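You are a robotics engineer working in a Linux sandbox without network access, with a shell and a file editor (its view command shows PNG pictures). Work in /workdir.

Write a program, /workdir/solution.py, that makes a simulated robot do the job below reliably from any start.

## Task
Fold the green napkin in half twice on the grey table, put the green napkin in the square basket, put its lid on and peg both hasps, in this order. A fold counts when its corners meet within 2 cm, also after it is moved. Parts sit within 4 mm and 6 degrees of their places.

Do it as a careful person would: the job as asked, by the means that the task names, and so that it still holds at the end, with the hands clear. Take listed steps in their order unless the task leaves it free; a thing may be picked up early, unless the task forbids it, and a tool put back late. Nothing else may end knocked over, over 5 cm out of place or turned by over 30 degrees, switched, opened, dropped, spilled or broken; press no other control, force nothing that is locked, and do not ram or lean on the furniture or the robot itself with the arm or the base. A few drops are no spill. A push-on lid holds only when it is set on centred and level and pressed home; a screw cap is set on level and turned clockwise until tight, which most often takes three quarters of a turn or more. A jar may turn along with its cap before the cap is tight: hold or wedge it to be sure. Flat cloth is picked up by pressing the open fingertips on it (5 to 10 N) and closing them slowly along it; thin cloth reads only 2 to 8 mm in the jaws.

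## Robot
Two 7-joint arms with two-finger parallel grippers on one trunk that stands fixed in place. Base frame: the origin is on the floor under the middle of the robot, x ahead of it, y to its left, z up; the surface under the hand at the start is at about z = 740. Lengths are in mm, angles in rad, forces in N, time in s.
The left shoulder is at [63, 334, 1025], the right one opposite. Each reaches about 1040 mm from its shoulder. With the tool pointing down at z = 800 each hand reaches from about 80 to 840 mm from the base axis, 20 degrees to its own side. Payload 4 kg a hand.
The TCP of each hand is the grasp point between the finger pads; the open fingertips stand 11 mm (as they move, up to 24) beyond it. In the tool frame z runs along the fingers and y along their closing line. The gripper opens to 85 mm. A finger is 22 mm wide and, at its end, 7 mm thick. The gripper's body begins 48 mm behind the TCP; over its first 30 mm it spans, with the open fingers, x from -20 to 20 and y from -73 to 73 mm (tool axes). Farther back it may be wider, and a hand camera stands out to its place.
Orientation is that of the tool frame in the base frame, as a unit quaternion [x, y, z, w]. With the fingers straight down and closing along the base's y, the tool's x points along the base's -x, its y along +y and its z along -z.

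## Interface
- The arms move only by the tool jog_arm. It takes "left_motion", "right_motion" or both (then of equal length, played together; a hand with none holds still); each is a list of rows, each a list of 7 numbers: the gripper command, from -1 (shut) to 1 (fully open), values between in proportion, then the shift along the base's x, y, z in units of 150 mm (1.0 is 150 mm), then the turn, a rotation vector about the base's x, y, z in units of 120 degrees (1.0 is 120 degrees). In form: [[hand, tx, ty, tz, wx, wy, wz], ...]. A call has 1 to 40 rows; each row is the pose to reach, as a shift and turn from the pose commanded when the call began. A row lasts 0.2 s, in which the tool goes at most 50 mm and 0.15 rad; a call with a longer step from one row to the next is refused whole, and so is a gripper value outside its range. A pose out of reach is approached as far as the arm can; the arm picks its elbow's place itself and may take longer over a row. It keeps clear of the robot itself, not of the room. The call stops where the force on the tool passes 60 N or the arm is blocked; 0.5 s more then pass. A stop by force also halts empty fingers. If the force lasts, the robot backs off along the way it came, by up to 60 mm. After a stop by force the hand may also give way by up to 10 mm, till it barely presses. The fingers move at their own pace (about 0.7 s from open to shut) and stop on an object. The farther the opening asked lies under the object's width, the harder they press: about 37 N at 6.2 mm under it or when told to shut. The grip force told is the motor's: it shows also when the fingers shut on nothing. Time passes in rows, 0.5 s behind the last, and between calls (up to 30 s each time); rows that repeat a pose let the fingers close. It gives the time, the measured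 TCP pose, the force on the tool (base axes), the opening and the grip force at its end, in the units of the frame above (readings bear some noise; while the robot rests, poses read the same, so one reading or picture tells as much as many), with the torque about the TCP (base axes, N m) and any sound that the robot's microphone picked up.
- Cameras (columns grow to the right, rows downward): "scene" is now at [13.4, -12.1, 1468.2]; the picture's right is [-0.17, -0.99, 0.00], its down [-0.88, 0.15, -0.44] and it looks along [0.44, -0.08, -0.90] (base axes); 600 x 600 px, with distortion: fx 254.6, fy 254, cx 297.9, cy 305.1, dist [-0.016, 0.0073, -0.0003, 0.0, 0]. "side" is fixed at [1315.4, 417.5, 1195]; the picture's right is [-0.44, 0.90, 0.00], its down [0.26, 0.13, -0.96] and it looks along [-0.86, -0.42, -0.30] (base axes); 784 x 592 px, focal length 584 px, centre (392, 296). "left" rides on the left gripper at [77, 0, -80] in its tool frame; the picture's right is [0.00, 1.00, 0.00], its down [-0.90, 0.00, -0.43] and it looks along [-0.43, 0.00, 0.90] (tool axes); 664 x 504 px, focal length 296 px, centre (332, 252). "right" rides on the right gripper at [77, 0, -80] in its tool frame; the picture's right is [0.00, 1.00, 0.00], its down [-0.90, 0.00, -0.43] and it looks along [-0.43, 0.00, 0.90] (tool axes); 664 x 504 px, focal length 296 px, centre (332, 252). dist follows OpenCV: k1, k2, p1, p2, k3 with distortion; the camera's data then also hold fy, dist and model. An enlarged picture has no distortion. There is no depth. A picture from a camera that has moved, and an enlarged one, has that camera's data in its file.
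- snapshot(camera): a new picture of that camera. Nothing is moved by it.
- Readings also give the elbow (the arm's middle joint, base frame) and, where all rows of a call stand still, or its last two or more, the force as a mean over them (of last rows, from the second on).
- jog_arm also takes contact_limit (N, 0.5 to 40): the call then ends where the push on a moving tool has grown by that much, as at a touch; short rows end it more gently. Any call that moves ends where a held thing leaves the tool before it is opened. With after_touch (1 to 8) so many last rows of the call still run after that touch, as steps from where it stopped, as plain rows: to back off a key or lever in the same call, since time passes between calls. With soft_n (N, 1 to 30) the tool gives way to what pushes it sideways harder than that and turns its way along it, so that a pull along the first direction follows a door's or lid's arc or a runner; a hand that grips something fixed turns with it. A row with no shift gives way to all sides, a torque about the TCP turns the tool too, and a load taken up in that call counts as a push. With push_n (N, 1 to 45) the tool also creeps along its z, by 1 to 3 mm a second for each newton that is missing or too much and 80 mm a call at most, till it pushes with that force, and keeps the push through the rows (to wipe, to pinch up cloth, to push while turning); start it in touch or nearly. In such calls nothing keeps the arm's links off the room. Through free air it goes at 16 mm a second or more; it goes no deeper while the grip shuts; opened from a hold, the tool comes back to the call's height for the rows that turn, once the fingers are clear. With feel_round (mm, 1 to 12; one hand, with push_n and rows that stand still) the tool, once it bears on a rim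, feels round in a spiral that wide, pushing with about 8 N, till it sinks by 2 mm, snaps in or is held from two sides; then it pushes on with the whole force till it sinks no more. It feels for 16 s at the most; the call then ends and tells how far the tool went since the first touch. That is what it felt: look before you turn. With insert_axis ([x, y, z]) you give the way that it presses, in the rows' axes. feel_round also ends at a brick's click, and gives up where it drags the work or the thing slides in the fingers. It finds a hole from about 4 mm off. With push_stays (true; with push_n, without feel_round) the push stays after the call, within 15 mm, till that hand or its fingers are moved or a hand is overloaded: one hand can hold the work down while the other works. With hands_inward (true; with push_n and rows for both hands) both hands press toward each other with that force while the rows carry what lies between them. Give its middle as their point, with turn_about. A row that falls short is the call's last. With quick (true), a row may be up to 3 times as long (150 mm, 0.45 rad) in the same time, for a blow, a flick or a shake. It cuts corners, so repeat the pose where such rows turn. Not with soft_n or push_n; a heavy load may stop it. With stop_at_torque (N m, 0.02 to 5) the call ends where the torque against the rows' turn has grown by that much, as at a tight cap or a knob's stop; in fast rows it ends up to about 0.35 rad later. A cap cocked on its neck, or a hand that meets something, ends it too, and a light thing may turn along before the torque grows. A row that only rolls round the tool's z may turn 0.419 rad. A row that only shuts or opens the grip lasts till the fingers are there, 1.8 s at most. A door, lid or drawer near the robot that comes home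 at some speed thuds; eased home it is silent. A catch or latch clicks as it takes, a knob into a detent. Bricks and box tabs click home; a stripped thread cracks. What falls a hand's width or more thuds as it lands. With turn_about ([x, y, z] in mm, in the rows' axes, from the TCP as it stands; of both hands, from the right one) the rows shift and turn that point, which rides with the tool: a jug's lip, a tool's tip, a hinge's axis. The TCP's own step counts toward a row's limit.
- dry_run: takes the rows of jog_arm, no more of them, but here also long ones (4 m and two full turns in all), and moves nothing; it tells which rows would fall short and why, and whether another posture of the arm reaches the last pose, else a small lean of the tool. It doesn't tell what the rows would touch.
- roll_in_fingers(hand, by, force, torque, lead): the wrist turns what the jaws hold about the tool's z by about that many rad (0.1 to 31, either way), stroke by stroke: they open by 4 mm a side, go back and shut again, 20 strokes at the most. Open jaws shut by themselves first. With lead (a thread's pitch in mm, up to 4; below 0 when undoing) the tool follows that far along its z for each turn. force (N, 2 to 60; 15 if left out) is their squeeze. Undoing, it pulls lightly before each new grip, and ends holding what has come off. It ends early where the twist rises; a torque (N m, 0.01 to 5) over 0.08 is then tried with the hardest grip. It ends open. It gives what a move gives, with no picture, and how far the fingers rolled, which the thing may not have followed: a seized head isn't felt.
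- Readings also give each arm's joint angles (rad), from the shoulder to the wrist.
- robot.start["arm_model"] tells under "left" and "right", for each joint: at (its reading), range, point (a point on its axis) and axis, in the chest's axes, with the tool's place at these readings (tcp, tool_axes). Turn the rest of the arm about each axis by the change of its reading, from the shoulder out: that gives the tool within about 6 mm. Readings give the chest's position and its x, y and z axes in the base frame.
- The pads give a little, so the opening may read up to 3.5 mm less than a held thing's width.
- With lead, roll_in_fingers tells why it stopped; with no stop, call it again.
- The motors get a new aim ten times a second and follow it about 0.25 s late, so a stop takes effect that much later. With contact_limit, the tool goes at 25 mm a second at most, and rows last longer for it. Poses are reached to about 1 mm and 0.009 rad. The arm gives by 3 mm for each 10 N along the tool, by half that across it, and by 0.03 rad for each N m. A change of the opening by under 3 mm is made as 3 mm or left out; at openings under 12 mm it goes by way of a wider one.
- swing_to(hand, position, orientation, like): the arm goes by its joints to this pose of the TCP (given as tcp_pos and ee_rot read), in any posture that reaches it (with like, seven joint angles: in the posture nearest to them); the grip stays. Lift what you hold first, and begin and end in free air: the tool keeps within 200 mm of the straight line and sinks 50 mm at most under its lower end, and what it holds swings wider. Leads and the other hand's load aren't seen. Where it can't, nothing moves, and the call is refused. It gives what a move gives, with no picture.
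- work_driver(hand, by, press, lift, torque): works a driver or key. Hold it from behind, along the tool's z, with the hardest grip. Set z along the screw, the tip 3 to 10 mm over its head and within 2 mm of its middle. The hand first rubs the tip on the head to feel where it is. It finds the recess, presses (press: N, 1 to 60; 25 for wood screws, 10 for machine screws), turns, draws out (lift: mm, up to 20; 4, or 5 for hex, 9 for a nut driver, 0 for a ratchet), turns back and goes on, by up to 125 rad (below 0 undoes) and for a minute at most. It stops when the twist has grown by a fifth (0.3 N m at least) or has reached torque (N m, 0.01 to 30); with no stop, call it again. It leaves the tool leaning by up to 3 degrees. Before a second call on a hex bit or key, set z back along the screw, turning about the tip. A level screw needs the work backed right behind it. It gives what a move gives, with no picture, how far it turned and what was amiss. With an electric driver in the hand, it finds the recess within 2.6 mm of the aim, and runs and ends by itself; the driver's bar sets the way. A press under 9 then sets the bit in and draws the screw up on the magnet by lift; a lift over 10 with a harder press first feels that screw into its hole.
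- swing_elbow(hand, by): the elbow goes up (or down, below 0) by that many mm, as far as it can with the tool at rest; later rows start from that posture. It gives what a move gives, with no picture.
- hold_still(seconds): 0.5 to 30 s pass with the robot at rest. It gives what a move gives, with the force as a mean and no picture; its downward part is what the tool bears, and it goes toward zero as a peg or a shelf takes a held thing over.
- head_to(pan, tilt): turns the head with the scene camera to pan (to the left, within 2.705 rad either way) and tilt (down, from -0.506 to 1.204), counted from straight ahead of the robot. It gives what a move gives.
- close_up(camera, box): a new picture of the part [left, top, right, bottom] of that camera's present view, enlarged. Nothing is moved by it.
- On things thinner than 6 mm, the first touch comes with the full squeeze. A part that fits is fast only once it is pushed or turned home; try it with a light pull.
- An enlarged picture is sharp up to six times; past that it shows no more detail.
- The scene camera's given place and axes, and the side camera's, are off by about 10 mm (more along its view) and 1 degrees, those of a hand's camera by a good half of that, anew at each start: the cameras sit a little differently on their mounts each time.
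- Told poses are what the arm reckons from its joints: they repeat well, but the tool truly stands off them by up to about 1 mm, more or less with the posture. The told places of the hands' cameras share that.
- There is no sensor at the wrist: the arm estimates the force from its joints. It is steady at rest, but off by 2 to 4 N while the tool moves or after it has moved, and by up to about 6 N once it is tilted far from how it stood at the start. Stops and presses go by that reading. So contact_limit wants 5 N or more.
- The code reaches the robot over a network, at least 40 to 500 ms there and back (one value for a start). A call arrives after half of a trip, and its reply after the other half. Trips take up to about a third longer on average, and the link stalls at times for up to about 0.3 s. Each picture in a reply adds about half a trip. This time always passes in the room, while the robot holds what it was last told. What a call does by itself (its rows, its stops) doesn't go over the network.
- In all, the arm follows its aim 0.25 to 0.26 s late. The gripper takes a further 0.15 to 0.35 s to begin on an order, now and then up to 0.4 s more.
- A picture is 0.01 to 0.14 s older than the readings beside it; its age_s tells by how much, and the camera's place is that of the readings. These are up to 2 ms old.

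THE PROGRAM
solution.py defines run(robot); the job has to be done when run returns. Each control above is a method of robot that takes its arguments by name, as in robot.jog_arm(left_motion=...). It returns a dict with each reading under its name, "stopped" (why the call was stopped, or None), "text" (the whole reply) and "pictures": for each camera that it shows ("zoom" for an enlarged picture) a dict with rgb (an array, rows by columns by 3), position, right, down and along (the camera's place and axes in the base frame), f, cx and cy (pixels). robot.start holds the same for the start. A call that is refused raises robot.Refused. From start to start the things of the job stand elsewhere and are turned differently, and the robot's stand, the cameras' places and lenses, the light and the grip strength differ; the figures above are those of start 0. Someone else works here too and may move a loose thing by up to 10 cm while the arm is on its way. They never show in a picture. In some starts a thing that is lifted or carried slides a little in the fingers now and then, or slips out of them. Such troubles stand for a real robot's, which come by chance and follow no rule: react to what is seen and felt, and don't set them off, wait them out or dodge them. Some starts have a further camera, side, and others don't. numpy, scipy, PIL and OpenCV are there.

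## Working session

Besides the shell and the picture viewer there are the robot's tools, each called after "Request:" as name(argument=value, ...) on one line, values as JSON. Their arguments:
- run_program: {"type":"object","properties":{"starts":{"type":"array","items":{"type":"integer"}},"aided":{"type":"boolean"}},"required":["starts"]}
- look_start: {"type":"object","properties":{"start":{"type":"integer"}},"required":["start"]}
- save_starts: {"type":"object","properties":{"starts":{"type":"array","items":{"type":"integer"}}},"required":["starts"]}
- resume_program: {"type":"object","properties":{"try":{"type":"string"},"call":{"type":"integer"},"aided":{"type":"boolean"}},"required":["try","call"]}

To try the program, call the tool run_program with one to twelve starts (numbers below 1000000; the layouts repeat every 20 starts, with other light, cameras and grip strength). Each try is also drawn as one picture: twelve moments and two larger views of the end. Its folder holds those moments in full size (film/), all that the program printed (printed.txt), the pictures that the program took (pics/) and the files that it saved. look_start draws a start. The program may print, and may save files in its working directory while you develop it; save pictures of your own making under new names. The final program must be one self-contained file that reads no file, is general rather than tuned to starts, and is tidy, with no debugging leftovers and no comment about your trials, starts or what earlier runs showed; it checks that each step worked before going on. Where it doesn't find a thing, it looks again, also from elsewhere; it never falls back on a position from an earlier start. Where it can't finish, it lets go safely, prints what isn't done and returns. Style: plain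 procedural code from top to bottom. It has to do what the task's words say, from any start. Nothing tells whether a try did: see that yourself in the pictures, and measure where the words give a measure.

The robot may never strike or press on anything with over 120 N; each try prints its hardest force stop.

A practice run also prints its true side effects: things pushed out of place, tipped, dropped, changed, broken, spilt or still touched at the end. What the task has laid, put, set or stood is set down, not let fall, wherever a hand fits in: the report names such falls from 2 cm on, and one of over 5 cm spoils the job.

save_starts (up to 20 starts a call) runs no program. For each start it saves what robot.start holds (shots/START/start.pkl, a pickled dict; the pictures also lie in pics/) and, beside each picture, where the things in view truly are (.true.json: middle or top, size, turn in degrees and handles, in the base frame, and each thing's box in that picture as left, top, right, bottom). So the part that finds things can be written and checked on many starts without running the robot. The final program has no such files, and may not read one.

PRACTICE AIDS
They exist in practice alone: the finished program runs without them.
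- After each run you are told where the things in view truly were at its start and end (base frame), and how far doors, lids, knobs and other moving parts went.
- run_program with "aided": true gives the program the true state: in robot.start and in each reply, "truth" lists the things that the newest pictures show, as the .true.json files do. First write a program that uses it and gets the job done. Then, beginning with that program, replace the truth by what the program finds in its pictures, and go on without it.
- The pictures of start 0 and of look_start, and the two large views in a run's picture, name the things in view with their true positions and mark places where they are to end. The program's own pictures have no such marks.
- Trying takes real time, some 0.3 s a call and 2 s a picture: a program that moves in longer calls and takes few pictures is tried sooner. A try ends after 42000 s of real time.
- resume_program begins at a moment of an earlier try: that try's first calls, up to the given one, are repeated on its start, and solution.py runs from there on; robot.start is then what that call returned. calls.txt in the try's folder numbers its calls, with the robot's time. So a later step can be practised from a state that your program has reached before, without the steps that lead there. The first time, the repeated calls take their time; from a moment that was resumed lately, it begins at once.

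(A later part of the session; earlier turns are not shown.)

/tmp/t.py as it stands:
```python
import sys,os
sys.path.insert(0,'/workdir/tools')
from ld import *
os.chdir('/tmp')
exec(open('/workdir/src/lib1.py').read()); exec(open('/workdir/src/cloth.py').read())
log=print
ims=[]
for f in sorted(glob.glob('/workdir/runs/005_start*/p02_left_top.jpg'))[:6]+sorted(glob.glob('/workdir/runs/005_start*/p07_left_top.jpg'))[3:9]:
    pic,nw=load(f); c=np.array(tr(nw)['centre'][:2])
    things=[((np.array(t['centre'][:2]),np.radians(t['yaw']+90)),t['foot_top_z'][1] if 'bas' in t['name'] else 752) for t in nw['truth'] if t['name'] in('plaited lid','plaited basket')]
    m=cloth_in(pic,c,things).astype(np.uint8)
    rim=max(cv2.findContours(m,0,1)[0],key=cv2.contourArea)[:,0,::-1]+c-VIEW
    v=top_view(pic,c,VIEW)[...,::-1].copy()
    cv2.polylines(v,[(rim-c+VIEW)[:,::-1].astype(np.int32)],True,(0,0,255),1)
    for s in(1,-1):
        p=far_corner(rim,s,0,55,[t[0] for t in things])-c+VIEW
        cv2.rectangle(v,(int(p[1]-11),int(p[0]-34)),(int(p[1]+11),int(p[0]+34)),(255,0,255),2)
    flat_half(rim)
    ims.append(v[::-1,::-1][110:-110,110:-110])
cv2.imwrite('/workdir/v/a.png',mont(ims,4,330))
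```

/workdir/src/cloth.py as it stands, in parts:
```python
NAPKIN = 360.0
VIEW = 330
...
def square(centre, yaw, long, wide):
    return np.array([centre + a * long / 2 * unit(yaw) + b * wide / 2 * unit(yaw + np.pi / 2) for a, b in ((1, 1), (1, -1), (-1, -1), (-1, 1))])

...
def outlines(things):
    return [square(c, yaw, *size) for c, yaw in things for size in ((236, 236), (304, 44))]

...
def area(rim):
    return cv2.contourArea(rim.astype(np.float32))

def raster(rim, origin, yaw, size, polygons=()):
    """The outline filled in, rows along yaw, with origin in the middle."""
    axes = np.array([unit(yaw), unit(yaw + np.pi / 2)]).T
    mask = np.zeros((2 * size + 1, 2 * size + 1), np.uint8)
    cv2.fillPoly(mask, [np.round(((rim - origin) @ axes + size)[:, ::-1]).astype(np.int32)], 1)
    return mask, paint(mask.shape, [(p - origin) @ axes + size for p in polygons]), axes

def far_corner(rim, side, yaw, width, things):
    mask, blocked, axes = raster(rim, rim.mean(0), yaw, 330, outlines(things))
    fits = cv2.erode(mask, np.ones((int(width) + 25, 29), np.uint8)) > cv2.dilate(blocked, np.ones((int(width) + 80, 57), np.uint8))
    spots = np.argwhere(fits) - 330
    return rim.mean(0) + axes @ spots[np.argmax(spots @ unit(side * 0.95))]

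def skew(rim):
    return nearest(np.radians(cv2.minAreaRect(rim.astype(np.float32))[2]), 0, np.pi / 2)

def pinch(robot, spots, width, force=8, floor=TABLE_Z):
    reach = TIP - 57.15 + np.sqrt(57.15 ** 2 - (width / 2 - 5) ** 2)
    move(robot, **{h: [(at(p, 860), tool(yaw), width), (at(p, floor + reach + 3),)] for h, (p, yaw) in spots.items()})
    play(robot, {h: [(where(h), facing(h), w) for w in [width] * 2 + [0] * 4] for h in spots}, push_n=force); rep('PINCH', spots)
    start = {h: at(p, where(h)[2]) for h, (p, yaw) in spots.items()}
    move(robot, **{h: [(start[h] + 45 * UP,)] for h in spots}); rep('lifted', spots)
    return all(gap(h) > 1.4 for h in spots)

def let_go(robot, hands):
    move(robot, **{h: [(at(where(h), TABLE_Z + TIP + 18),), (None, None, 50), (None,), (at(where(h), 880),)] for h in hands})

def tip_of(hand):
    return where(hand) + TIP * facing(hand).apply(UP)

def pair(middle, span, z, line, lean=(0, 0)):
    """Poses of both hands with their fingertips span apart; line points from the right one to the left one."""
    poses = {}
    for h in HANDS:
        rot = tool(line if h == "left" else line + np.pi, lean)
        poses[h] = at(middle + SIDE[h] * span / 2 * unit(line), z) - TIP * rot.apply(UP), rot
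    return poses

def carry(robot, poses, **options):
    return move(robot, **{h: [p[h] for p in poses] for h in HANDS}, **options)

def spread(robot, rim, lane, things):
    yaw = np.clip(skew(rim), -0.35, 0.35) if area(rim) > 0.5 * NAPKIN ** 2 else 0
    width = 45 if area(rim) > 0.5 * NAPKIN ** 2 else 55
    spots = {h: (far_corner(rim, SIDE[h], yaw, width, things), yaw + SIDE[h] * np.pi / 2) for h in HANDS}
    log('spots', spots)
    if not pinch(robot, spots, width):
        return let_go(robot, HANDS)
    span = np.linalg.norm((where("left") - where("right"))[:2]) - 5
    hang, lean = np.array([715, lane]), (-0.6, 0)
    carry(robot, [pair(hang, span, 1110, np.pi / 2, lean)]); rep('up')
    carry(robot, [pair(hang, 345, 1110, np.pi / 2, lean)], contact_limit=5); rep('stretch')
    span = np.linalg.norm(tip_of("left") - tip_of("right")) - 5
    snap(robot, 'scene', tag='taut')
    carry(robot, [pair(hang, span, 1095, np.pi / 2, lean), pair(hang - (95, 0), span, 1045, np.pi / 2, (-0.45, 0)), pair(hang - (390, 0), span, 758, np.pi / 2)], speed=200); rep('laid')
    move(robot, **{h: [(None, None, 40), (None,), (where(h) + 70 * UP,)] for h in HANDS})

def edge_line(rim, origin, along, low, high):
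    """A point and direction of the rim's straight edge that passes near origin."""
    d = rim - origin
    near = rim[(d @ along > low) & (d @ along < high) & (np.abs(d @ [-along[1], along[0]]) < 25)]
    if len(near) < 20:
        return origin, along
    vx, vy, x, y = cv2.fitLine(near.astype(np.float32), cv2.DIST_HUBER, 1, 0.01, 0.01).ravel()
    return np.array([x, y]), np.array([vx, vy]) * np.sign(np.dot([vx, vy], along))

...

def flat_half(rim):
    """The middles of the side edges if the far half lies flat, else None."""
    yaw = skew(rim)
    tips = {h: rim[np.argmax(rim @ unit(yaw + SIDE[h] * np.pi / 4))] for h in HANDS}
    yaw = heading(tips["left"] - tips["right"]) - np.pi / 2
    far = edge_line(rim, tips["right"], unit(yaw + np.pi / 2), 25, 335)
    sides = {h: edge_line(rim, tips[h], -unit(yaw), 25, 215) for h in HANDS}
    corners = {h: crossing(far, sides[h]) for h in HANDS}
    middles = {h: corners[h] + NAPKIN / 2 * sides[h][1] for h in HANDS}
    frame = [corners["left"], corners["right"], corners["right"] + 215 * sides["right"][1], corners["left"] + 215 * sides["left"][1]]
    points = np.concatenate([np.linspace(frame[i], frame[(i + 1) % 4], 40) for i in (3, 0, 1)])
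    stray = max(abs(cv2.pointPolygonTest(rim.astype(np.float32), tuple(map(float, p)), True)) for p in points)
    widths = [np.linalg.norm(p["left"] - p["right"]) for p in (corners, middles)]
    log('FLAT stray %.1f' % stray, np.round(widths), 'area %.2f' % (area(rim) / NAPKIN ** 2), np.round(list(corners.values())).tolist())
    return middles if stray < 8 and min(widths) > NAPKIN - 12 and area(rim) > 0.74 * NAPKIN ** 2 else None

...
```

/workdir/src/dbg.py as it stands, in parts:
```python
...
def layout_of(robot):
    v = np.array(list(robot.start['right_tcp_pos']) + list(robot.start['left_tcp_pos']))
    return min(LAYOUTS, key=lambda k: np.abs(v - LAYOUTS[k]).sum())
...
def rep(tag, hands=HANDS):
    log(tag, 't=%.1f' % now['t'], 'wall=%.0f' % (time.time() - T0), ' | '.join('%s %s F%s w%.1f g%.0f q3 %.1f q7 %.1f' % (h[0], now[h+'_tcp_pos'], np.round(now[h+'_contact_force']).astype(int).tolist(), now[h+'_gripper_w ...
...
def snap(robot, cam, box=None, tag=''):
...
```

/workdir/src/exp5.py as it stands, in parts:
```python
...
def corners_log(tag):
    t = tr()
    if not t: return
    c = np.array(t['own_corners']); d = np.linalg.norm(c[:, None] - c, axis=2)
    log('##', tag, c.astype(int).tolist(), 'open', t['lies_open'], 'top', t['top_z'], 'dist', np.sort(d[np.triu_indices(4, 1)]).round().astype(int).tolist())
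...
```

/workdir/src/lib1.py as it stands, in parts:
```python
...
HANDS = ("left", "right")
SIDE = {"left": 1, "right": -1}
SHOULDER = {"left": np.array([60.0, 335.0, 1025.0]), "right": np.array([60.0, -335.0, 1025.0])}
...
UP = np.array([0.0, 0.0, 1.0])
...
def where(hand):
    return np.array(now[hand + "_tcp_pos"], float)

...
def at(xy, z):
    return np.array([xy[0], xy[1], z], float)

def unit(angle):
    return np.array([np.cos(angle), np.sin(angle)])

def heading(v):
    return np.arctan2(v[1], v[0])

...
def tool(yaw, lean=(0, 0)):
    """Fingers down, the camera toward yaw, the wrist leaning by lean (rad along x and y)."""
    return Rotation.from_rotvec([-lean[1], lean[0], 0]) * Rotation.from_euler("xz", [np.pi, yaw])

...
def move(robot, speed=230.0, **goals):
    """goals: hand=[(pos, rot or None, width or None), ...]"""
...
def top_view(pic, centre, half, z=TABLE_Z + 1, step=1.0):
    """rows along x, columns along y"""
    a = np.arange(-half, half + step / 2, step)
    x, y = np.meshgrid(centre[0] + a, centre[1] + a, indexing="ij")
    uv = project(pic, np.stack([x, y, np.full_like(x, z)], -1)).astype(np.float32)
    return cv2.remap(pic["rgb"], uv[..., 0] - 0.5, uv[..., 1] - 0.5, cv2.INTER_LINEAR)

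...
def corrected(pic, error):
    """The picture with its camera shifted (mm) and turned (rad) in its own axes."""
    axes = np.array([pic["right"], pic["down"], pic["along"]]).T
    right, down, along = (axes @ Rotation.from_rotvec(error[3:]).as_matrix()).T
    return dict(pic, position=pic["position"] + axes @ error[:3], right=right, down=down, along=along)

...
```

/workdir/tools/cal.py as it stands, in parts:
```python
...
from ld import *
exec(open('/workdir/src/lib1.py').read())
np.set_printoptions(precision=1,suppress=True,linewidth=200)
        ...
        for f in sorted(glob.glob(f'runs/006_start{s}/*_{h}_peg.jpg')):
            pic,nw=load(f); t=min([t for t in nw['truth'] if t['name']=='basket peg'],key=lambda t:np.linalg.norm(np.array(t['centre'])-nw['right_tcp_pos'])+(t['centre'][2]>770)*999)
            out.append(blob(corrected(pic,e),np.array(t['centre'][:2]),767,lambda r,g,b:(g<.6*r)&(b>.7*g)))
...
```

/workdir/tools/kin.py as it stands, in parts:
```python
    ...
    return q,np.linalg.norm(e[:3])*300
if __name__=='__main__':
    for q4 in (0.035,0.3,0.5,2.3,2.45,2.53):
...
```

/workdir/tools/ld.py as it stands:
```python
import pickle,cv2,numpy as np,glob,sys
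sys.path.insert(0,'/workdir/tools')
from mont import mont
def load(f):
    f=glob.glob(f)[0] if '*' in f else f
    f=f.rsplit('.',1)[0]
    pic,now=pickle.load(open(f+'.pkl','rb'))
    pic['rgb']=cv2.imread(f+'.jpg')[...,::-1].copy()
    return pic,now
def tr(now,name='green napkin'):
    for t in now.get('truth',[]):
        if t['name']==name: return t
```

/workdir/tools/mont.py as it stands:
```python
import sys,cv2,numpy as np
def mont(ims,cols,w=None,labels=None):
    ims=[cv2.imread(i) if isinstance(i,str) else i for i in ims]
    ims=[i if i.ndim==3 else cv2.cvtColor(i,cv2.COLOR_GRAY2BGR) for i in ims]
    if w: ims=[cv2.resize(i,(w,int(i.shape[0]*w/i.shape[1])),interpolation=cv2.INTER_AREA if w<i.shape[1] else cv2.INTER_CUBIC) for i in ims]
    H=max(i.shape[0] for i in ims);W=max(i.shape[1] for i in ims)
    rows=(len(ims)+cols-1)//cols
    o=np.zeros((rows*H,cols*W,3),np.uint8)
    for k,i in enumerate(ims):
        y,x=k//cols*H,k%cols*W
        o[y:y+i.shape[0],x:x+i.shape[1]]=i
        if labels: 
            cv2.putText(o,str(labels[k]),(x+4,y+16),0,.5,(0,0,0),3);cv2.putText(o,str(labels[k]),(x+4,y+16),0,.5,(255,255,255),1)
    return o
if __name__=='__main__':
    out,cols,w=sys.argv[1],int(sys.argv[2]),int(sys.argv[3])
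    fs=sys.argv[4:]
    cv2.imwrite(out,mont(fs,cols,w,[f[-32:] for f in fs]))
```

View /workdir/v/a.png

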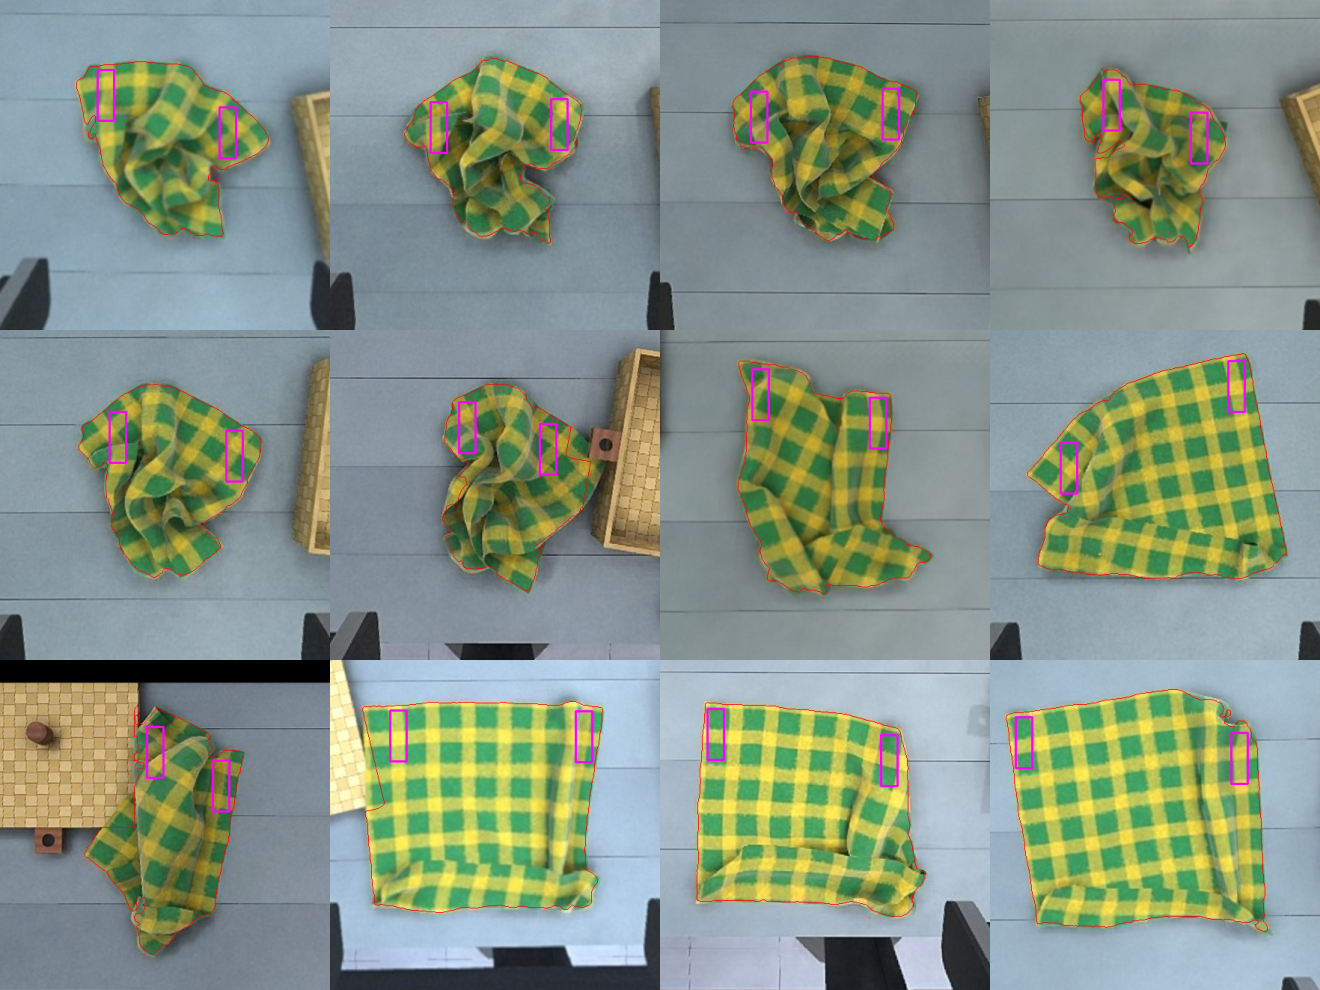

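```bash
cd /workdir && python3 - <<'E'
s=open('src/cloth.py').read()
a=s.index('def far_corner'); b=s.index('def skew')
s=s[:a]+'''def far_corners(rim, width, things):
    """For each hand the pinch nearest to its far corner that lies on the cloth and clear of other things."""
    middle, options = rim.mean(0), {h: [] for h in HANDS}
    for hand in HANDS:
        for yaw in SIDE[hand] * np.arange(-0.48, 2.0, 0.171):
            mask, blocked, axes = raster(rim, middle, yaw, 300, outlines(things))
            fits = cv2.erode(mask, np.ones((27, 71), np.uint8)) > cv2.dilate(blocked, np.ones((57, int(width) + 80), np.uint8))
            spots = middle + (np.argwhere(fits[::2, ::2]) * 2 - 300) @ axes.T
            spots = spots[np.linalg.norm(spots - SHOULDER[hand][:2], axis=1) < 715]
            options[hand].append(np.c_[spots @ unit(SIDE[hand] * 0.95), spots, np.full(len(spots), yaw)])
    left, right = (np.concatenate(options[h]) for h in HANDS)
    pairs = []
    for y in middle[1] + np.arange(-150, 151, 10):
        sides = left[left[:, 2] > y + 68], right[right[:, 2] < y - 68]
        if all(len(side) for side in sides):
            pairs.append([side[np.argmax(side[:, 0])] for side in sides])
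    best = max(pairs, key=lambda p: p[0][0] + p[1][0], default=[])
    return {h: (b[1:3], b[3]) for h, b in zip(HANDS, best)}

'''+s[b:]
s=s.replace('''def pair(middle, span, z, line, lean=(0, 0)):''','''def pair(middle, span, z, line, lean=(0, 0), yaws=None):''')
s=s.replace('''        rot = tool(line if h == "left" else line + np.pi, lean)''','''        rot = tool(yaws[h] if yaws else line + np.pi * (h == "right"), lean)''')
a=s.index('def spread'); b=s.index('def edge_line')
s=s[:a]+'''def spread(robot, rim, lane, things):
    width = 45 if area(rim) > 0.5 * NAPKIN ** 2 else 55
    spots = far_corners(rim, width, things)
    log('spots', spots)
    if not spots:
        return
    if not pinch(robot, spots, width):
        return let_go(robot, HANDS)
    line = spots["left"][0] - spots["right"][0]
    yaws = {h: SIDE[h] * np.clip(SIDE[h] * (spots[h][1] + np.pi / 2 - heading(line)), -0.2, 1.7) for h in HANDS}
    span = np.linalg.norm(line) - 5
    hang, lean = np.array([715, lane]), (-0.6, 0)
    carry(robot, [pair(hang, span, 1110, np.pi / 2, lean, yaws)]); rep('up')
    carry(robot, [pair(hang, 345, 1110, np.pi / 2, lean, yaws)], contact_limit=5); rep('stretch')
    span = np.linalg.norm(tip_of("left") - tip_of("right")) - 5
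    snap(robot, 'scene', tag='taut')
    carry(robot, [pair(hang - (back, 0), span, z, np.pi / 2, (-lean, 0), yaws) for back, z, lean in ((0, 1095, 0.6), (95, 1045, 0.45), (390, 758, 0))], speed=200); rep('laid')
    move(robot, **{h: [(None, None, 40), (None,), (where(h) + 70 * UP,)] for h in HANDS})

'''+s[b:]
open('src/cloth.py','w').write(s)
t=open('/tmp/t.py').read()
a=t.index('    for s in(1,-1)'); b=t.index('    flat_half')
t=t[:a]+'''    for p,yaw in far_corners(rim,55,[t[0] for t in things]).values():
        cv2.polylines(v,[(square(p,yaw,22,69)-c+VIEW)[:,::-1].astype(np.int32)],True,(255,0,255),2)
        cv2.line(v,*[tuple((q-c+VIEW)[::-1].astype(int).tolist()) for q in (p,p+77*unit(yaw))],(255,0,0),1)
'''+t[b:].replace('    flat_half(rim)\n','')
open('/tmp/t.py','w').write(t)
E
time python3 /tmp/t.py; cat src/lib1.py src/dbg.py src/cloth.py src/exp5.py > solution.py; python3 -m py_compile solution.py
```

```text
real	0m2.227s
user	0m2.232s
sys	0m0.188s
```

View /workdir/v/a.png

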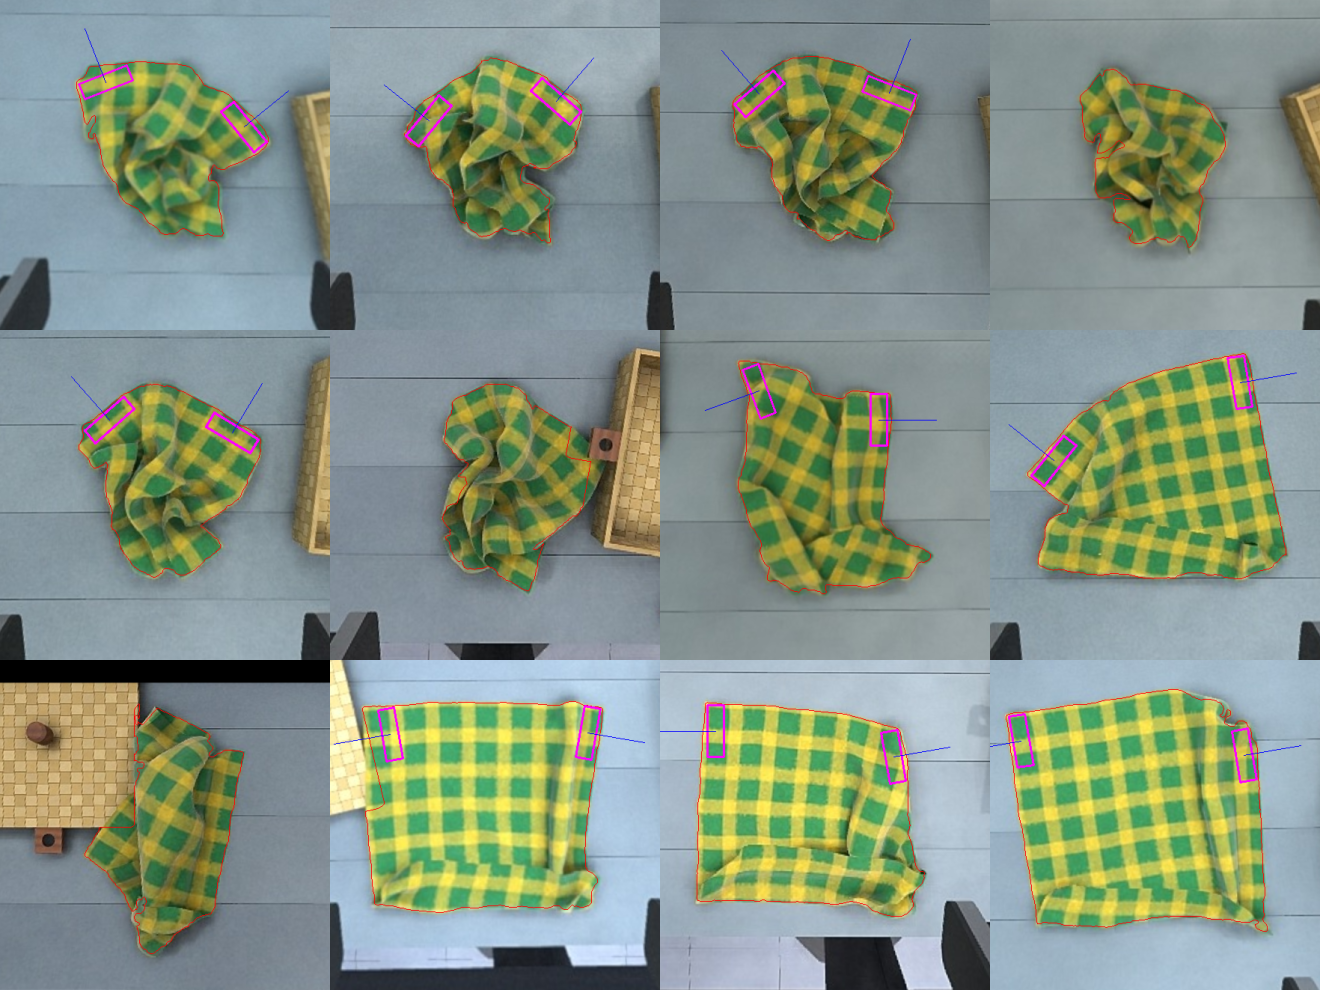

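```bash
cd /workdir && python3 - <<'E'
s=open('src/cloth.py').read()
s=s.replace('''            options[hand].append(np.c_[spots @ unit(SIDE[hand] * 0.95), spots, np.full(len(spots), yaw)])
    left, right = (np.concatenate(options[h]) for h in HANDS)
''','''            inner = spots[:, 1] - SIDE[hand] * (56 + 16 * abs(np.cos(yaw)))
            options[hand].append(np.c_[spots @ unit(SIDE[hand] * 0.95), spots, np.full(len(spots), yaw), inner])
    left, right = (np.concatenate(options[h]) for h in HANDS)
''').replace("left[left[:, 2] > y + 68], right[right[:, 2] < y - 68]","left[left[:, 4] > y], right[right[:, 4] < y]").replace("np.arange(-150, 151, 10)","np.arange(-150, 151, 4)")
s=s.replace('''    best = max(pairs, key=lambda p: p[0][0] + p[1][0], default=[])
    return {h: (b[1:3], b[3]) for h, b in zip(HANDS, best)}
''','''    if pairs:
        return {h: (b[1:3], b[3]) for h, b in zip(HANDS, max(pairs, key=lambda p: p[0][0] + p[1][0]))}
    hand, side = ("left", left) if middle[1] < lane else ("right", right)
    best = side[np.argmax(side[:, 0])]
    return {hand: (best[1:3], best[3])}
''').replace("def far_corners(rim, width, things):","def far_corners(rim, width, lane, things):").replace("spots = far_corners(rim, width, things)","spots = far_corners(rim, width, lane, things)")
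s=s.replace('''    if not spots:
        return
    if not pinch(robot, spots, width):
        return let_go(robot, HANDS)
''','''    if len(spots) == 1:
        idle = next(h for h in HANDS if h not in spots)
        move(robot, **{idle: [(where(idle) + (0, SIDE[idle] * 200, 0),)]})
        if pinch(robot, spots, width):
            move(robot, **{h: [(at((560, lane + SIDE[h] * 130), 810),)] for h in spots})
        return let_go(robot, spots)
    if not pinch(robot, spots, width):
        return let_go(robot, HANDS)
''')
open('src/cloth.py','w').write(s)
t=open('/tmp/t.py').read().replace("far_corners(rim,55,[","far_corners(rim,55,c[1]+30,[")
open('/tmp/t.py','w').write(t)
E
python3 /tmp/t.py; cat src/lib1.py src/dbg.py src/cloth.py src/exp5.py > solution.py; python3 -m py_compile solution.py
```

```text
(no output)
```

Request:
run_program(starts=[0,1,3,4,6,8,9,10,12,13,16,19], aided=true)

```text
start 0: the program ran to its end; ended at 180 s after 100 calls; force stops 0; side effects: none; picture: runs/007_start0/film.png
truly, at the start (base frame, mm): green napkin middle [549.0, -29.0, 759.0], its own corners [[519.0, -17.0, 741.0], [460.0, -105.0, 741.0], [591.0, -159.0, 741.0], [664.0, 84.0, 741.0]], 33% lying open; grey table top [635.0, -140.0, 740.0], turned -90.0 degrees; square basket top [550.0, -334.0, 745.0], turned -77.0 degrees; plaited basket middle [550.0, -334.0, 770.0], turned -77.0 degrees; plaited lid middle [472.0, 316.0, 759.0], turned -21.0 degrees; basket peg middle [317.0, -258.0, 760.0], turned -106.0 degrees; basket peg middle [328.0, -425.0, 760.0], turned -88.0 degrees; folded blue t-shirt middle [481.0, -605.0, 771.0], turned -89.0 degrees; folded blue t-shirt middle [480.0, -613.0, 750.0], turned -91.0 degrees
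truly, at the end (base frame, mm): green napkin middle [532.0, -293.0, 760.0], its own corners [[584.0, -218.0, 750.0], [514.0, -278.0, 789.0], [574.0, -217.0, 752.0], [440.0, -273.0, 746.0]], 19% lying open; grey table top [635.0, -140.0, 740.0], turned -90.0 degrees; square basket top [550.0, -334.0, 745.0], turned -77.0 degrees; plaited basket middle [550.0, -334.0, 770.0], turned -77.0 degrees; plaited lid middle [473.0, 355.0, 759.0], turned -90.0 degrees; basket peg middle [317.0, -258.0, 760.0], turned -106.0 degrees; basket peg middle [328.0, -425.0, 760.0], turned -88.0 degrees; folded blue t-shirt middle [481.0, -605.0, 771.0], turned -89.0 degrees; folded blue t-shirt middle [480.0, -613.0, 750.0], turned -91.0 degrees

start 1: the program ran to its end; ended at 144 s after 69 calls; force stops 0; side effects: none; picture: runs/007_start1/film.png
truly, at the start (base frame, mm): green napkin middle [577.0, 64.0, 759.0], its own corners [[541.0, 78.0, 741.0], [473.0, -6.0, 773.0], [640.0, -43.0, 741.0], [623.0, 178.0, 741.0]], 30% lying open; grey table top [635.0, -90.0, 740.0], turned -90.0 degrees; square basket top [571.0, -274.0, 745.0], turned -82.0 degrees; plaited basket middle [571.0, -274.0, 770.0], turned -82.0 degrees; plaited lid middle [495.0, 358.0, 759.0], turned 107.0 degrees; basket peg middle [336.0, -244.0, 760.0], turned -100.0 degrees; basket peg middle [335.0, -392.0, 760.0], turned -70.0 degrees; folded blue t-shirt middle [481.0, -555.0, 771.0], turned -89.0 degrees; folded blue t-shirt middle [480.0, -563.0, 750.0], turned -91.0 degrees
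truly, at the end (base frame, mm): green napkin middle [422.0, 59.0, 746.0], its own corners [[338.0, 225.0, 742.0], [314.0, -66.0, 741.0], [525.0, -136.0, 743.0], [588.0, 192.0, 741.0]], 72% lying open; grey table top [635.0, -90.0, 740.0], turned -90.0 degrees; square basket top [571.0, -274.0, 745.0], turned -82.0 degrees; plaited basket middle [571.0, -274.0, 770.0], turned -82.0 degrees; plaited lid middle [495.0, 407.0, 759.0], turned 90.0 degrees; basket peg middle [336.0, -244.0, 760.0], turned -100.0 degrees; basket peg middle [335.0, -392.0, 760.0], turned -70.0 degrees

start 3: the program ran to its end; ended at 126 s after 65 calls; force stops 0; side effects: none; picture: runs/007_start3/film.png
truly, at the start (base frame, mm): green napkin middle [521.0, 63.0, 760.0], its own corners [[479.0, 77.0, 741.0], [425.0, 8.0, 741.0], [584.0, -25.0, 741.0], [581.0, 173.0, 741.0]], 32% lying open; grey table top [585.0, -90.0, 740.0], turned -90.0 degrees; square basket top [500.0, -276.0, 745.0], turned -84.0 degrees; plaited basket middle [500.0, -276.0, 770.0], turned -84.0 degrees; plaited lid middle [429.0, 355.0, 759.0], turned -77.0 degrees; basket peg middle [278.0, -239.0, 760.0], turned -99.0 degrees; basket peg middle [301.0, -356.0, 760.0], turned -96.0 degrees; folded blue t-shirt middle [431.0, -555.0, 771.0], turned -89.0 degrees; folded blue t-shirt middle [430.0, -563.0, 750.0], turned -91.0 degrees; small yellow t-shirt middle [793.0, -581.0, 772.0], its own corners (two of the hem, then the upper outer ends) [[714.0, -585.0, 741.0], [786.0, -577.0, 741.0], [842.0, -679.0, 741.0], [738.0, -504.0, 741.0]], the middle of its top edge [877.0, -603.0, 745.0], 20% lying open
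truly, at the end (base frame, mm): green napkin middle [463.0, 79.0, 742.0], its own corners [[593.0, 259.0, 741.0], [637.0, -83.0, 741.0], [356.0, -97.0, 742.0], [346.0, 247.0, 742.0]], 84% lying open; grey table top [585.0, -90.0, 740.0], turned -90.0 degrees; square basket top [500.0, -276.0, 745.0], turned -84.0 degrees; plaited basket middle [500.0, -276.0, 770.0], turned -84.0 degrees; plaited lid middle [430.0, 402.0, 759.0], turned -90.0 degrees; basket peg middle [278.0, -239.0, 760.0], turned -99.0 degrees; basket peg middle [301.0, -356.0, 760.0], turned -96.0 degrees

start 4: the program ran to its end; ended at 135 s after 69 calls; force stops 0; side effects: none; picture: runs/007_start4/film.png
truly, at the start (base frame, mm): green napkin middle [530.0, -9.0, 758.0], its own corners [[501.0, 0.0, 741.0], [434.0, -81.0, 741.0], [612.0, -126.0, 741.0], [640.0, 124.0, 741.0]], 37% lying open; grey table top [635.0, -90.0, 740.0], turned -90.0 degrees; square basket top [572.0, -274.0, 745.0], turned -7.0 degrees; plaited basket middle [572.0, -274.0, 770.0], turned -7.0 degrees; plaited lid middle [464.0, 422.0, 759.0], turned -149.0 degrees; basket peg middle [333.0, -222.0, 760.0], turned -105.0 degrees; basket peg middle [326.0, -348.0, 760.0], turned -72.0 degrees; folded blue t-shirt middle [481.0, -555.0, 771.0], turned -89.0 degrees; folded blue t-shirt middle [480.0, -563.0, 750.0], turned -91.0 degrees
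truly, at the end (base frame, mm): green napkin middle [333.0, 88.0, 754.0], its own corners [[309.0, 74.0, 750.0], [356.0, -64.0, 762.0], [377.0, 49.0, 741.0], [366.0, 223.0, 777.0]], 26% lying open; grey table top [635.0, -90.0, 740.0], turned -90.0 degrees; square basket top [572.0, -274.0, 745.0], turned -7.0 degrees; plaited basket middle [572.0, -274.0, 770.0], turned -7.0 degrees; plaited lid middle [464.0, 427.0, 759.0], turned -91.0 degrees; basket peg middle [333.0, -222.0, 760.0], turned -105.0 degrees; basket peg middle [326.0, -348.0, 760.0], turned -72.0 degrees

start 6: the program ran to its end; ended at 135 s after 69 calls; force stops 0; side effects: none; picture: runs/007_start6/film.png
truly, at the start (base frame, mm): green napkin middle [450.0, -59.0, 759.0], its own corners [[432.0, -29.0, 741.0], [350.0, -119.0, 741.0], [485.0, -195.0, 741.0], [565.0, 42.0, 741.0]], 35% lying open; grey table top [585.0, -140.0, 740.0], turned -90.0 degrees; square basket top [506.0, -314.0, 745.0], turned -84.0 degrees; plaited basket middle [506.0, -314.0, 770.0], turned -84.0 degrees; plaited lid middle [436.0, 302.0, 759.0], turned 58.0 degrees; basket peg middle [306.0, -303.0, 760.0], turned -115.0 degrees; basket peg middle [287.0, -444.0, 760.0], turned -89.0 degrees; folded blue t-shirt middle [431.0, -605.0, 771.0], turned -89.0 degrees; folded blue t-shirt middle [430.0, -613.0, 750.0], turned -91.0 degrees
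truly, at the end (base frame, mm): green napkin middle [411.0, 45.0, 746.0], its own corners [[272.0, 102.0, 756.0], [338.0, -84.0, 743.0], [494.0, -126.0, 741.0], [526.0, 195.0, 741.0]], 64% lying open; grey table top [585.0, -140.0, 740.0], turned -90.0 degrees; square basket top [506.0, -314.0, 745.0], turned -84.0 degrees; plaited basket middle [506.0, -314.0, 770.0], turned -84.0 degrees; plaited lid middle [436.0, 363.0, 759.0], turned 90.0 degrees; basket peg middle [306.0, -303.0, 760.0], turned -115.0 degrees; basket peg middle [287.0, -444.0, 760.0], turned -89.0 degrees

start 8: the program ran to its end; ended at 230 s after 111 calls; force stops 0; side effects: none; picture: runs/007_start8/film.png
truly, at the start (base frame, mm): green napkin middle [423.0, 21.0, 760.0], its own corners [[402.0, 35.0, 741.0], [327.0, -40.0, 741.0], [480.0, -101.0, 741.0], [542.0, 140.0, 741.0]], 34% lying open; grey table top [585.0, -140.0, 740.0], turned -90.0 degrees; square basket top [498.0, -323.0, 745.0], turned -98.0 degrees; plaited basket middle [498.0, -323.0, 770.0], turned -98.0 degrees; plaited lid middle [414.0, 309.0, 759.0], turned 168.0 degrees; basket peg middle [292.0, -280.0, 760.0], turned -106.0 degrees; basket peg middle [281.0, -406.0, 760.0], turned -83.0 degrees; folded blue t-shirt middle [431.0, -605.0, 771.0], turned -89.0 degrees; folded blue t-shirt middle [430.0, -613.0, 750.0], turned -91.0 degrees
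truly, at the end (base frame, mm): green napkin middle [496.0, -213.0, 768.0], its own corners [[517.0, -163.0, 753.0], [470.0, -68.0, 741.0], [587.0, -112.0, 741.0], [598.0, -255.0, 755.0]], 34% lying open; grey table top [585.0, -140.0, 740.0], turned -90.0 degrees; square basket top [498.0, -323.0, 745.0], turned -98.0 degrees; plaited basket middle [498.0, -323.0, 770.0], turned -98.0 degrees; plaited lid middle [422.0, 358.0, 759.0], turned 91.0 degrees; basket peg middle [292.0, -280.0, 760.0], turned -106.0 degrees; basket peg middle [281.0, -406.0, 760.0], turned -83.0 degrees; folded blue t-shirt middle [431.0, -605.0, 771.0], turned -89.0 degrees; folded blue t-shirt middle [430.0, -613.0, 750.0], turned -91.0 degrees

start 9: the program ran to its end; ended at 145 s after 69 calls; force stops 0; side effects: none; picture: runs/007_start9/film.png
truly, at the start (base frame, mm): green napkin middle [568.0, 9.0, 759.0], its own corners [[525.0, 31.0, 741.0], [459.0, -59.0, 749.0], [600.0, -146.0, 741.0], [663.0, 107.0, 741.0]], 34% lying open; grey table top [635.0, -90.0, 740.0], turned -90.0 degrees; square basket top [577.0, -287.0, 745.0], turned -87.0 degrees; plaited basket middle [577.0, -287.0, 770.0], turned -87.0 degrees; plaited lid middle [487.0, 410.0, 759.0], turned -106.0 degrees; basket peg middle [343.0, -225.0, 760.0], turned -59.0 degrees; basket peg middle [358.0, -392.0, 760.0], turned -69.0 degrees; folded blue t-shirt middle [481.0, -555.0, 771.0], turned -89.0 degrees; folded blue t-shirt middle [480.0, -563.0, 750.0], turned -91.0 degrees
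truly, at the end (base frame, mm): green napkin middle [448.0, 56.0, 742.0], its own corners [[350.0, 230.0, 741.0], [342.0, -115.0, 752.0], [618.0, -111.0, 748.0], [590.0, 213.0, 741.0]], 83% lying open; grey table top [635.0, -90.0, 740.0], turned -90.0 degrees; square basket top [577.0, -287.0, 745.0], turned -87.0 degrees; plaited basket middle [577.0, -287.0, 770.0], turned -87.0 degrees; plaited lid middle [488.0, 385.0, 759.0], turned -90.0 degrees; basket peg middle [343.0, -225.0, 760.0], turned -59.0 degrees; basket peg middle [358.0, -392.0, 760.0], turned -69.0 degrees

start 10: the program ran to its end; ended at 138 s after 69 calls; force stops 0; side effects: none; picture: runs/007_start10/film.png
truly, at the start (base frame, mm): green napkin middle [570.0, 10.0, 757.0], its own corners [[535.0, 23.0, 741.0], [485.0, -81.0, 741.0], [668.0, -80.0, 741.0], [624.0, 110.0, 741.0]], 32% lying open; grey table top [635.0, -140.0, 740.0], turned -90.0 degrees; square basket top [564.0, -326.0, 745.0], turned -78.0 degrees; plaited basket middle [564.0, -326.0, 770.0], turned -78.0 degrees; plaited lid middle [449.0, 349.0, 759.0], turned 176.0 degrees; basket peg middle [340.0, -286.0, 760.0], turned -101.0 degrees; basket peg middle [325.0, -434.0, 760.0], turned -101.0 degrees; folded blue t-shirt middle [481.0, -605.0, 771.0], turned -89.0 degrees; folded blue t-shirt middle [480.0, -613.0, 750.0], turned -91.0 degrees
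truly, at the end (base frame, mm): green napkin middle [379.0, 73.0, 752.0], its own corners [[348.0, 71.0, 754.0], [370.0, -12.0, 741.0], [531.0, 37.0, 741.0], [516.0, 100.0, 741.0]], 31% lying open; grey table top [635.0, -140.0, 740.0], turned -90.0 degrees; square basket top [564.0, -326.0, 745.0], turned -78.0 degrees; plaited basket middle [564.0, -326.0, 770.0], turned -78.0 degrees; plaited lid middle [449.0, 362.0, 759.0], turned 90.0 degrees; basket peg middle [340.0, -286.0, 760.0], turned -101.0 degrees; basket peg middle [325.0, -434.0, 760.0], turned -101.0 degrees

start 12: the program ran to its end; ended at 268 s after 117 calls; force stops 0; side effects: none; picture: runs/007_start12/film.png
truly, at the start (base frame, mm): green napkin middle [551.0, 123.0, 760.0], its own corners [[523.0, 160.0, 741.0], [444.0, 95.0, 741.0], [570.0, -26.0, 741.0], [627.0, 196.0, 741.0]], 31% lying open; grey table top [685.0, -40.0, 740.0], turned -90.0 degrees; square basket top [615.0, -208.0, 745.0], turned -103.0 degrees; plaited basket middle [615.0, -208.0, 770.0], turned -103.0 degrees; plaited lid middle [530.0, 414.0, 759.0], turned 172.0 degrees; basket peg middle [407.0, -184.0, 760.0], turned -91.0 degrees; basket peg middle [406.0, -340.0, 760.0], turned -95.0 degrees; folded blue t-shirt middle [531.0, -505.0, 771.0], turned -89.0 degrees; folded blue t-shirt middle [530.0, -513.0, 750.0], turned -91.0 degrees
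truly, at the end (base frame, mm): green napkin middle [628.0, -188.0, 757.0], its own corners [[712.0, -147.0, 746.0], [712.0, -149.0, 746.0], [716.0, -158.0, 746.0], [717.0, -160.0, 750.0]], 16% lying open; grey table top [685.0, -40.0, 740.0], turned -90.0 degrees; square basket top [615.0, -208.0, 745.0], turned -103.0 degrees; plaited basket middle [615.0, -208.0, 770.0], turned -103.0 degrees; plaited lid middle [595.0, 482.0, 759.0], turned 90.0 degrees; basket peg middle [407.0, -184.0, 760.0], turned -91.0 degrees; basket peg middle [406.0, -340.0, 760.0], turned -95.0 degrees; folded blue t-shirt middle [531.0, -505.0, 771.0], turned -89.0 degrees; folded blue t-shirt middle [530.0, -513.0, 750.0], turned -91.0 degrees

start 13: the program ran to its end; ended at 144 s after 69 calls; force stops 0; side effects: none; picture: runs/007_start13/film.png
truly, at the start (base frame, mm): green napkin middle [541.0, 16.0, 758.0], its own corners [[506.0, 38.0, 741.0], [433.0, -15.0, 741.0], [618.0, -83.0, 741.0], [617.0, 119.0, 741.0]], 34% lying open; grey table top [635.0, -90.0, 740.0], turned -90.0 degrees; square basket top [584.0, -287.0, 745.0], turned -97.0 degrees; plaited basket middle [584.0, -287.0, 770.0], turned -97.0 degrees; plaited lid middle [496.0, 360.0, 759.0], turned -18.0 degrees; basket peg middle [350.0, -252.0, 760.0], turned -83.0 degrees; basket peg middle [339.0, -385.0, 760.0], turned -94.0 degrees; folded blue t-shirt middle [481.0, -555.0, 771.0], turned -89.0 degrees; folded blue t-shirt middle [480.0, -563.0, 750.0], turned -91.0 degrees
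truly, at the end (base frame, mm): green napkin middle [407.0, 90.0, 748.0], its own corners [[341.0, 220.0, 758.0], [337.0, -67.0, 747.0], [600.0, -44.0, 741.0], [499.0, 173.0, 741.0]], 58% lying open; grey table top [635.0, -90.0, 740.0], turned -90.0 degrees; square basket top [584.0, -287.0, 745.0], turned -97.0 degrees; plaited basket middle [584.0, -287.0, 770.0], turned -97.0 degrees; plaited lid middle [495.0, 393.0, 759.0], turned -90.0 degrees; basket peg middle [350.0, -252.0, 760.0], turned -83.0 degrees; basket peg middle [339.0, -385.0, 760.0], turned -94.0 degrees

start 16: the program ran to its end; ended at 140 s after 69 calls; force stops 0; side effects: none; picture: runs/007_start16/film.png
truly, at the start (base frame, mm): green napkin middle [529.0, 102.0, 762.0], its own corners [[494.0, 115.0, 741.0], [430.0, 27.0, 762.0], [590.0, -33.0, 741.0], [565.0, 187.0, 741.0]], 31% lying open; grey table top [585.0, 10.0, 740.0], turned -90.0 degrees; square basket top [528.0, -202.0, 745.0], turned -92.0 degrees; plaited basket middle [528.0, -202.0, 770.0], turned -92.0 degrees; plaited lid middle [434.0, 456.0, 759.0], turned 57.0 degrees; basket peg middle [319.0, -142.0, 760.0], turned -115.0 degrees; basket peg middle [279.0, -260.0, 760.0], turned -89.0 degrees; folded blue t-shirt middle [431.0, -455.0, 771.0], turned -89.0 degrees; folded blue t-shirt middle [430.0, -463.0, 750.0], turned -91.0 degrees; small yellow t-shirt middle [793.0, -481.0, 772.0], its own corners (two of the hem, then the upper outer ends) [[714.0, -486.0, 741.0], [786.0, -477.0, 741.0], [842.0, -579.0, 741.0], [738.0, -404.0, 741.0]], the middle of its top edge [877.0, -503.0, 745.0], 20% lying open
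truly, at the end (base frame, mm): green napkin middle [410.0, 110.0, 744.0], its own corners [[336.0, 269.0, 742.0], [327.0, -22.0, 741.0], [565.0, 39.0, 741.0], [584.0, 250.0, 741.0]], 64% lying open; grey table top [585.0, 10.0, 740.0], turned -90.0 degrees; square basket top [528.0, -202.0, 745.0], turned -92.0 degrees; plaited basket middle [528.0, -202.0, 770.0], turned -92.0 degrees; plaited lid middle [434.0, 467.0, 759.0], turned 90.0 degrees; basket peg middle [319.0, -142.0, 760.0], turned -115.0 degrees; basket peg middle [279.0, -260.0, 760.0], turned -89.0 degrees

start 19: the program ran to its end; ended at 157 s after 69 calls; force stops 0; side effects: none; picture: runs/007_start19/film.png
truly, at the start (base frame, mm): green napkin middle [567.0, -49.0, 757.0], its own corners [[529.0, -41.0, 741.0], [466.0, -95.0, 741.0], [631.0, -156.0, 741.0], [656.0, 64.0, 741.0]], 35% lying open; grey table top [635.0, -240.0, 740.0], turned -90.0 degrees; square basket top [564.0, -446.0, 745.0], turned -98.0 degrees; plaited basket middle [564.0, -446.0, 770.0], turned -98.0 degrees; plaited lid middle [487.0, 236.0, 759.0], turned -71.0 degrees; basket peg middle [319.0, -372.0, 760.0], turned -88.0 degrees; basket peg middle [364.0, -504.0, 760.0], turned -86.0 degrees; folded blue t-shirt middle [481.0, -705.0, 771.0], turned -89.0 degrees; folded blue t-shirt middle [480.0, -713.0, 750.0], turned -91.0 degrees
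truly, at the end (base frame, mm): green napkin middle [409.0, -136.0, 748.0], its own corners [[333.0, 53.0, 741.0], [358.0, -252.0, 756.0], [539.0, -274.0, 741.0], [555.0, -21.0, 741.0]], 59% lying open; grey table top [635.0, -240.0, 740.0], turned -90.0 degrees; square basket top [564.0, -446.0, 745.0], turned -98.0 degrees; plaited basket middle [564.0, -446.0, 770.0], turned -98.0 degrees; plaited lid middle [487.0, 235.0, 759.0], turned -90.0 degrees; basket peg middle [319.0, -372.0, 760.0], turned -88.0 degrees; basket peg middle [364.0, -504.0, 760.0], turned -86.0 degrees
```

```bash
cd /workdir; cat > tools/sv.py <<'E'
"""stitched survey views: sv.py out run tagregex cols width starts..."""
import sys,glob,re,os
sys.path.insert(0,'/workdir/tools')
from ld import *
exec(open('/workdir/src/lib1.py').read())
def errors(d):
    E={}
    for l in open(d+'/log.txt').read().replace('\n ',' ').split('\n'):
        m=re.match(r'CAL (\w+) \[(.*)\]',l)
        if m: E[m[1]]=np.array(m[2].split(),float)
    return E
def stitched(fl,fr,E,half=250,x=470):
    (pl,nl),(pr,nr)=load(fl),load(fr)
    c=np.array([x,(nl['left_tcp_pos'][1]+nl['right_tcp_pos'][1])/2])
    a,b=top_view(corrected(pl,E['left']),c,half),top_view(corrected(pr,E['right']),c,half)
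    v=np.concatenate([b[:,:half],a[:,half:]],1)[::-1,::-1,::-1].copy()
    t=tr(nl) or tr(nr)
    if t:
        for i,p in enumerate(t['own_corners']):
            q=(int(half-(p[1]-c[1])),int(half-(p[0]-c[0])))
            cv2.circle(v,q,4,(0,0,255),-1); cv2.putText(v,str(i),(q[0]+5,q[1]),0,.7,(255,0,255),2)
    return v
if __name__=='__main__':
    out,run,tag,cols,w=sys.argv[1:6]; cols=int(cols); ims=[];labs=[]
    for s in sys.argv[6:]:
        d=f'/workdir/runs/{run}_start{s}'; E=errors(d)
        fs=sorted(glob.glob(d+'/p*.jpg'),key=lambda f:int(re.search(r'/p(\d+)_',f)[1]))
        row=[(f,fs[i+1]) for i,f in enumerate(fs[:-1]) if re.search(r'_left_(%s)\.jpg'%tag,f)]
        for f,g in row: ims.append(stitched(f,g,E)); labs.append(s+' '+os.path.basename(f)[:-4].replace('_left',''))
        if os.environ.get('ROWS'):
            while len(ims)%cols: ims.append(ims[0]*0); labs.append('')
    cv2.imwrite(out,mont(ims,cols,int(w),labs))
E
ROWS=1 python3 tools/sv.py v/a.png 007 top 5 250 0 1 3 4 6 8;ROWS=1 python3 tools/sv.py v/b.png 007 top 5 250 9 10 12 13 16 19; grep -h -E "^CAL" runs/007_*/log.txt | head -8; grep -c SHORT runs/007_*/log.txt | tr '\n' ' '; grep -E "left the tool" runs/007_*/log.txt | cut -c1-80
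```

```text
CAL left [-5.069e+00  5.094e+00 -1.160e+01  4.000e-03 -5.000e-03 -1.000e-02] 470 554
CAL right [-1.332e+00  7.550e-01  6.836e+00  7.000e-03 -9.000e-03  3.000e-03] 506 657
CAL left [-2.877e+00  2.283e+00  2.255e+00 -8.000e-03  2.000e-03  3.000e-03] 389 482
CAL right [-4.055  0.025  4.066  0.013  0.007  0.005] 457 569
CAL left [-2.472e+00  1.967e+00  9.564e+00  2.000e-03 -1.000e-03 -4.000e-03] 285 333
CAL right [-6.867e+00  1.400e-01  2.310e-01 -0.000e+00  2.000e-03 -7.000e-03] 362 462
CAL left [-3.931e+00 -8.201e+00 -6.375e+00  5.000e-03  2.000e-03 -1.100e-02] 618 741
CAL right [-2.056e+00  3.873e+00 -9.926e+00  6.000e-03 -5.000e-03 -6.000e-03] 452 579
runs/007_start0/log.txt:3 runs/007_start1/log.txt:2 runs/007_start10/log.txt:2 runs/007_start12/log.txt:7 runs/007_start13/log.txt:6 runs/007_start16/log.txt:4 runs/007_start19/log.txt:4 runs/007_start3/log.txt:4 runs/007_start4/log.txt:3 runs/007_start6/log.txt:4 runs/007_start8/log.txt:4 runs/007_start9/log.txt:3 runs/007_start3/log.txt:stopped stopped in row 1 (right hand): the held thing le
runs/007_start4/log.txt:stopped stopped in row 1 (right hand): the held thing leTraceback (most recent call last):
  File "/workdir/tools/sv.py", line 26, in <module>
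    d=f'/workdir/runs/{run}_start{s}'; E=errors(d)
                                         ~~~~~~^^^
  File "/workdir/tools/sv.py", line 10, in errors
    if m: E[m[1]]=np.array(m[2].split(),float)
                  ~~~~~~~~^^^^^^^^^^^^^^^^^^^^
ValueError: could not convert string to float: '3.000e-03]'
Traceback (most recent call last):
  File "/workdir/tools/sv.py", line 26, in <module>
    d=f'/workdir/runs/{run}_start{s}'; E=errors(d)
                                         ~~~~~~^^^
  File "/workdir/tools/sv.py", line 10, in errors
    if m: E[m[1]]=np.array(m[2].split(),float)
                  ~~~~~~~~^^^^^^^^^^^^^^^^^^^^
ValueError: could not convert string to float: '-0.006]'
```

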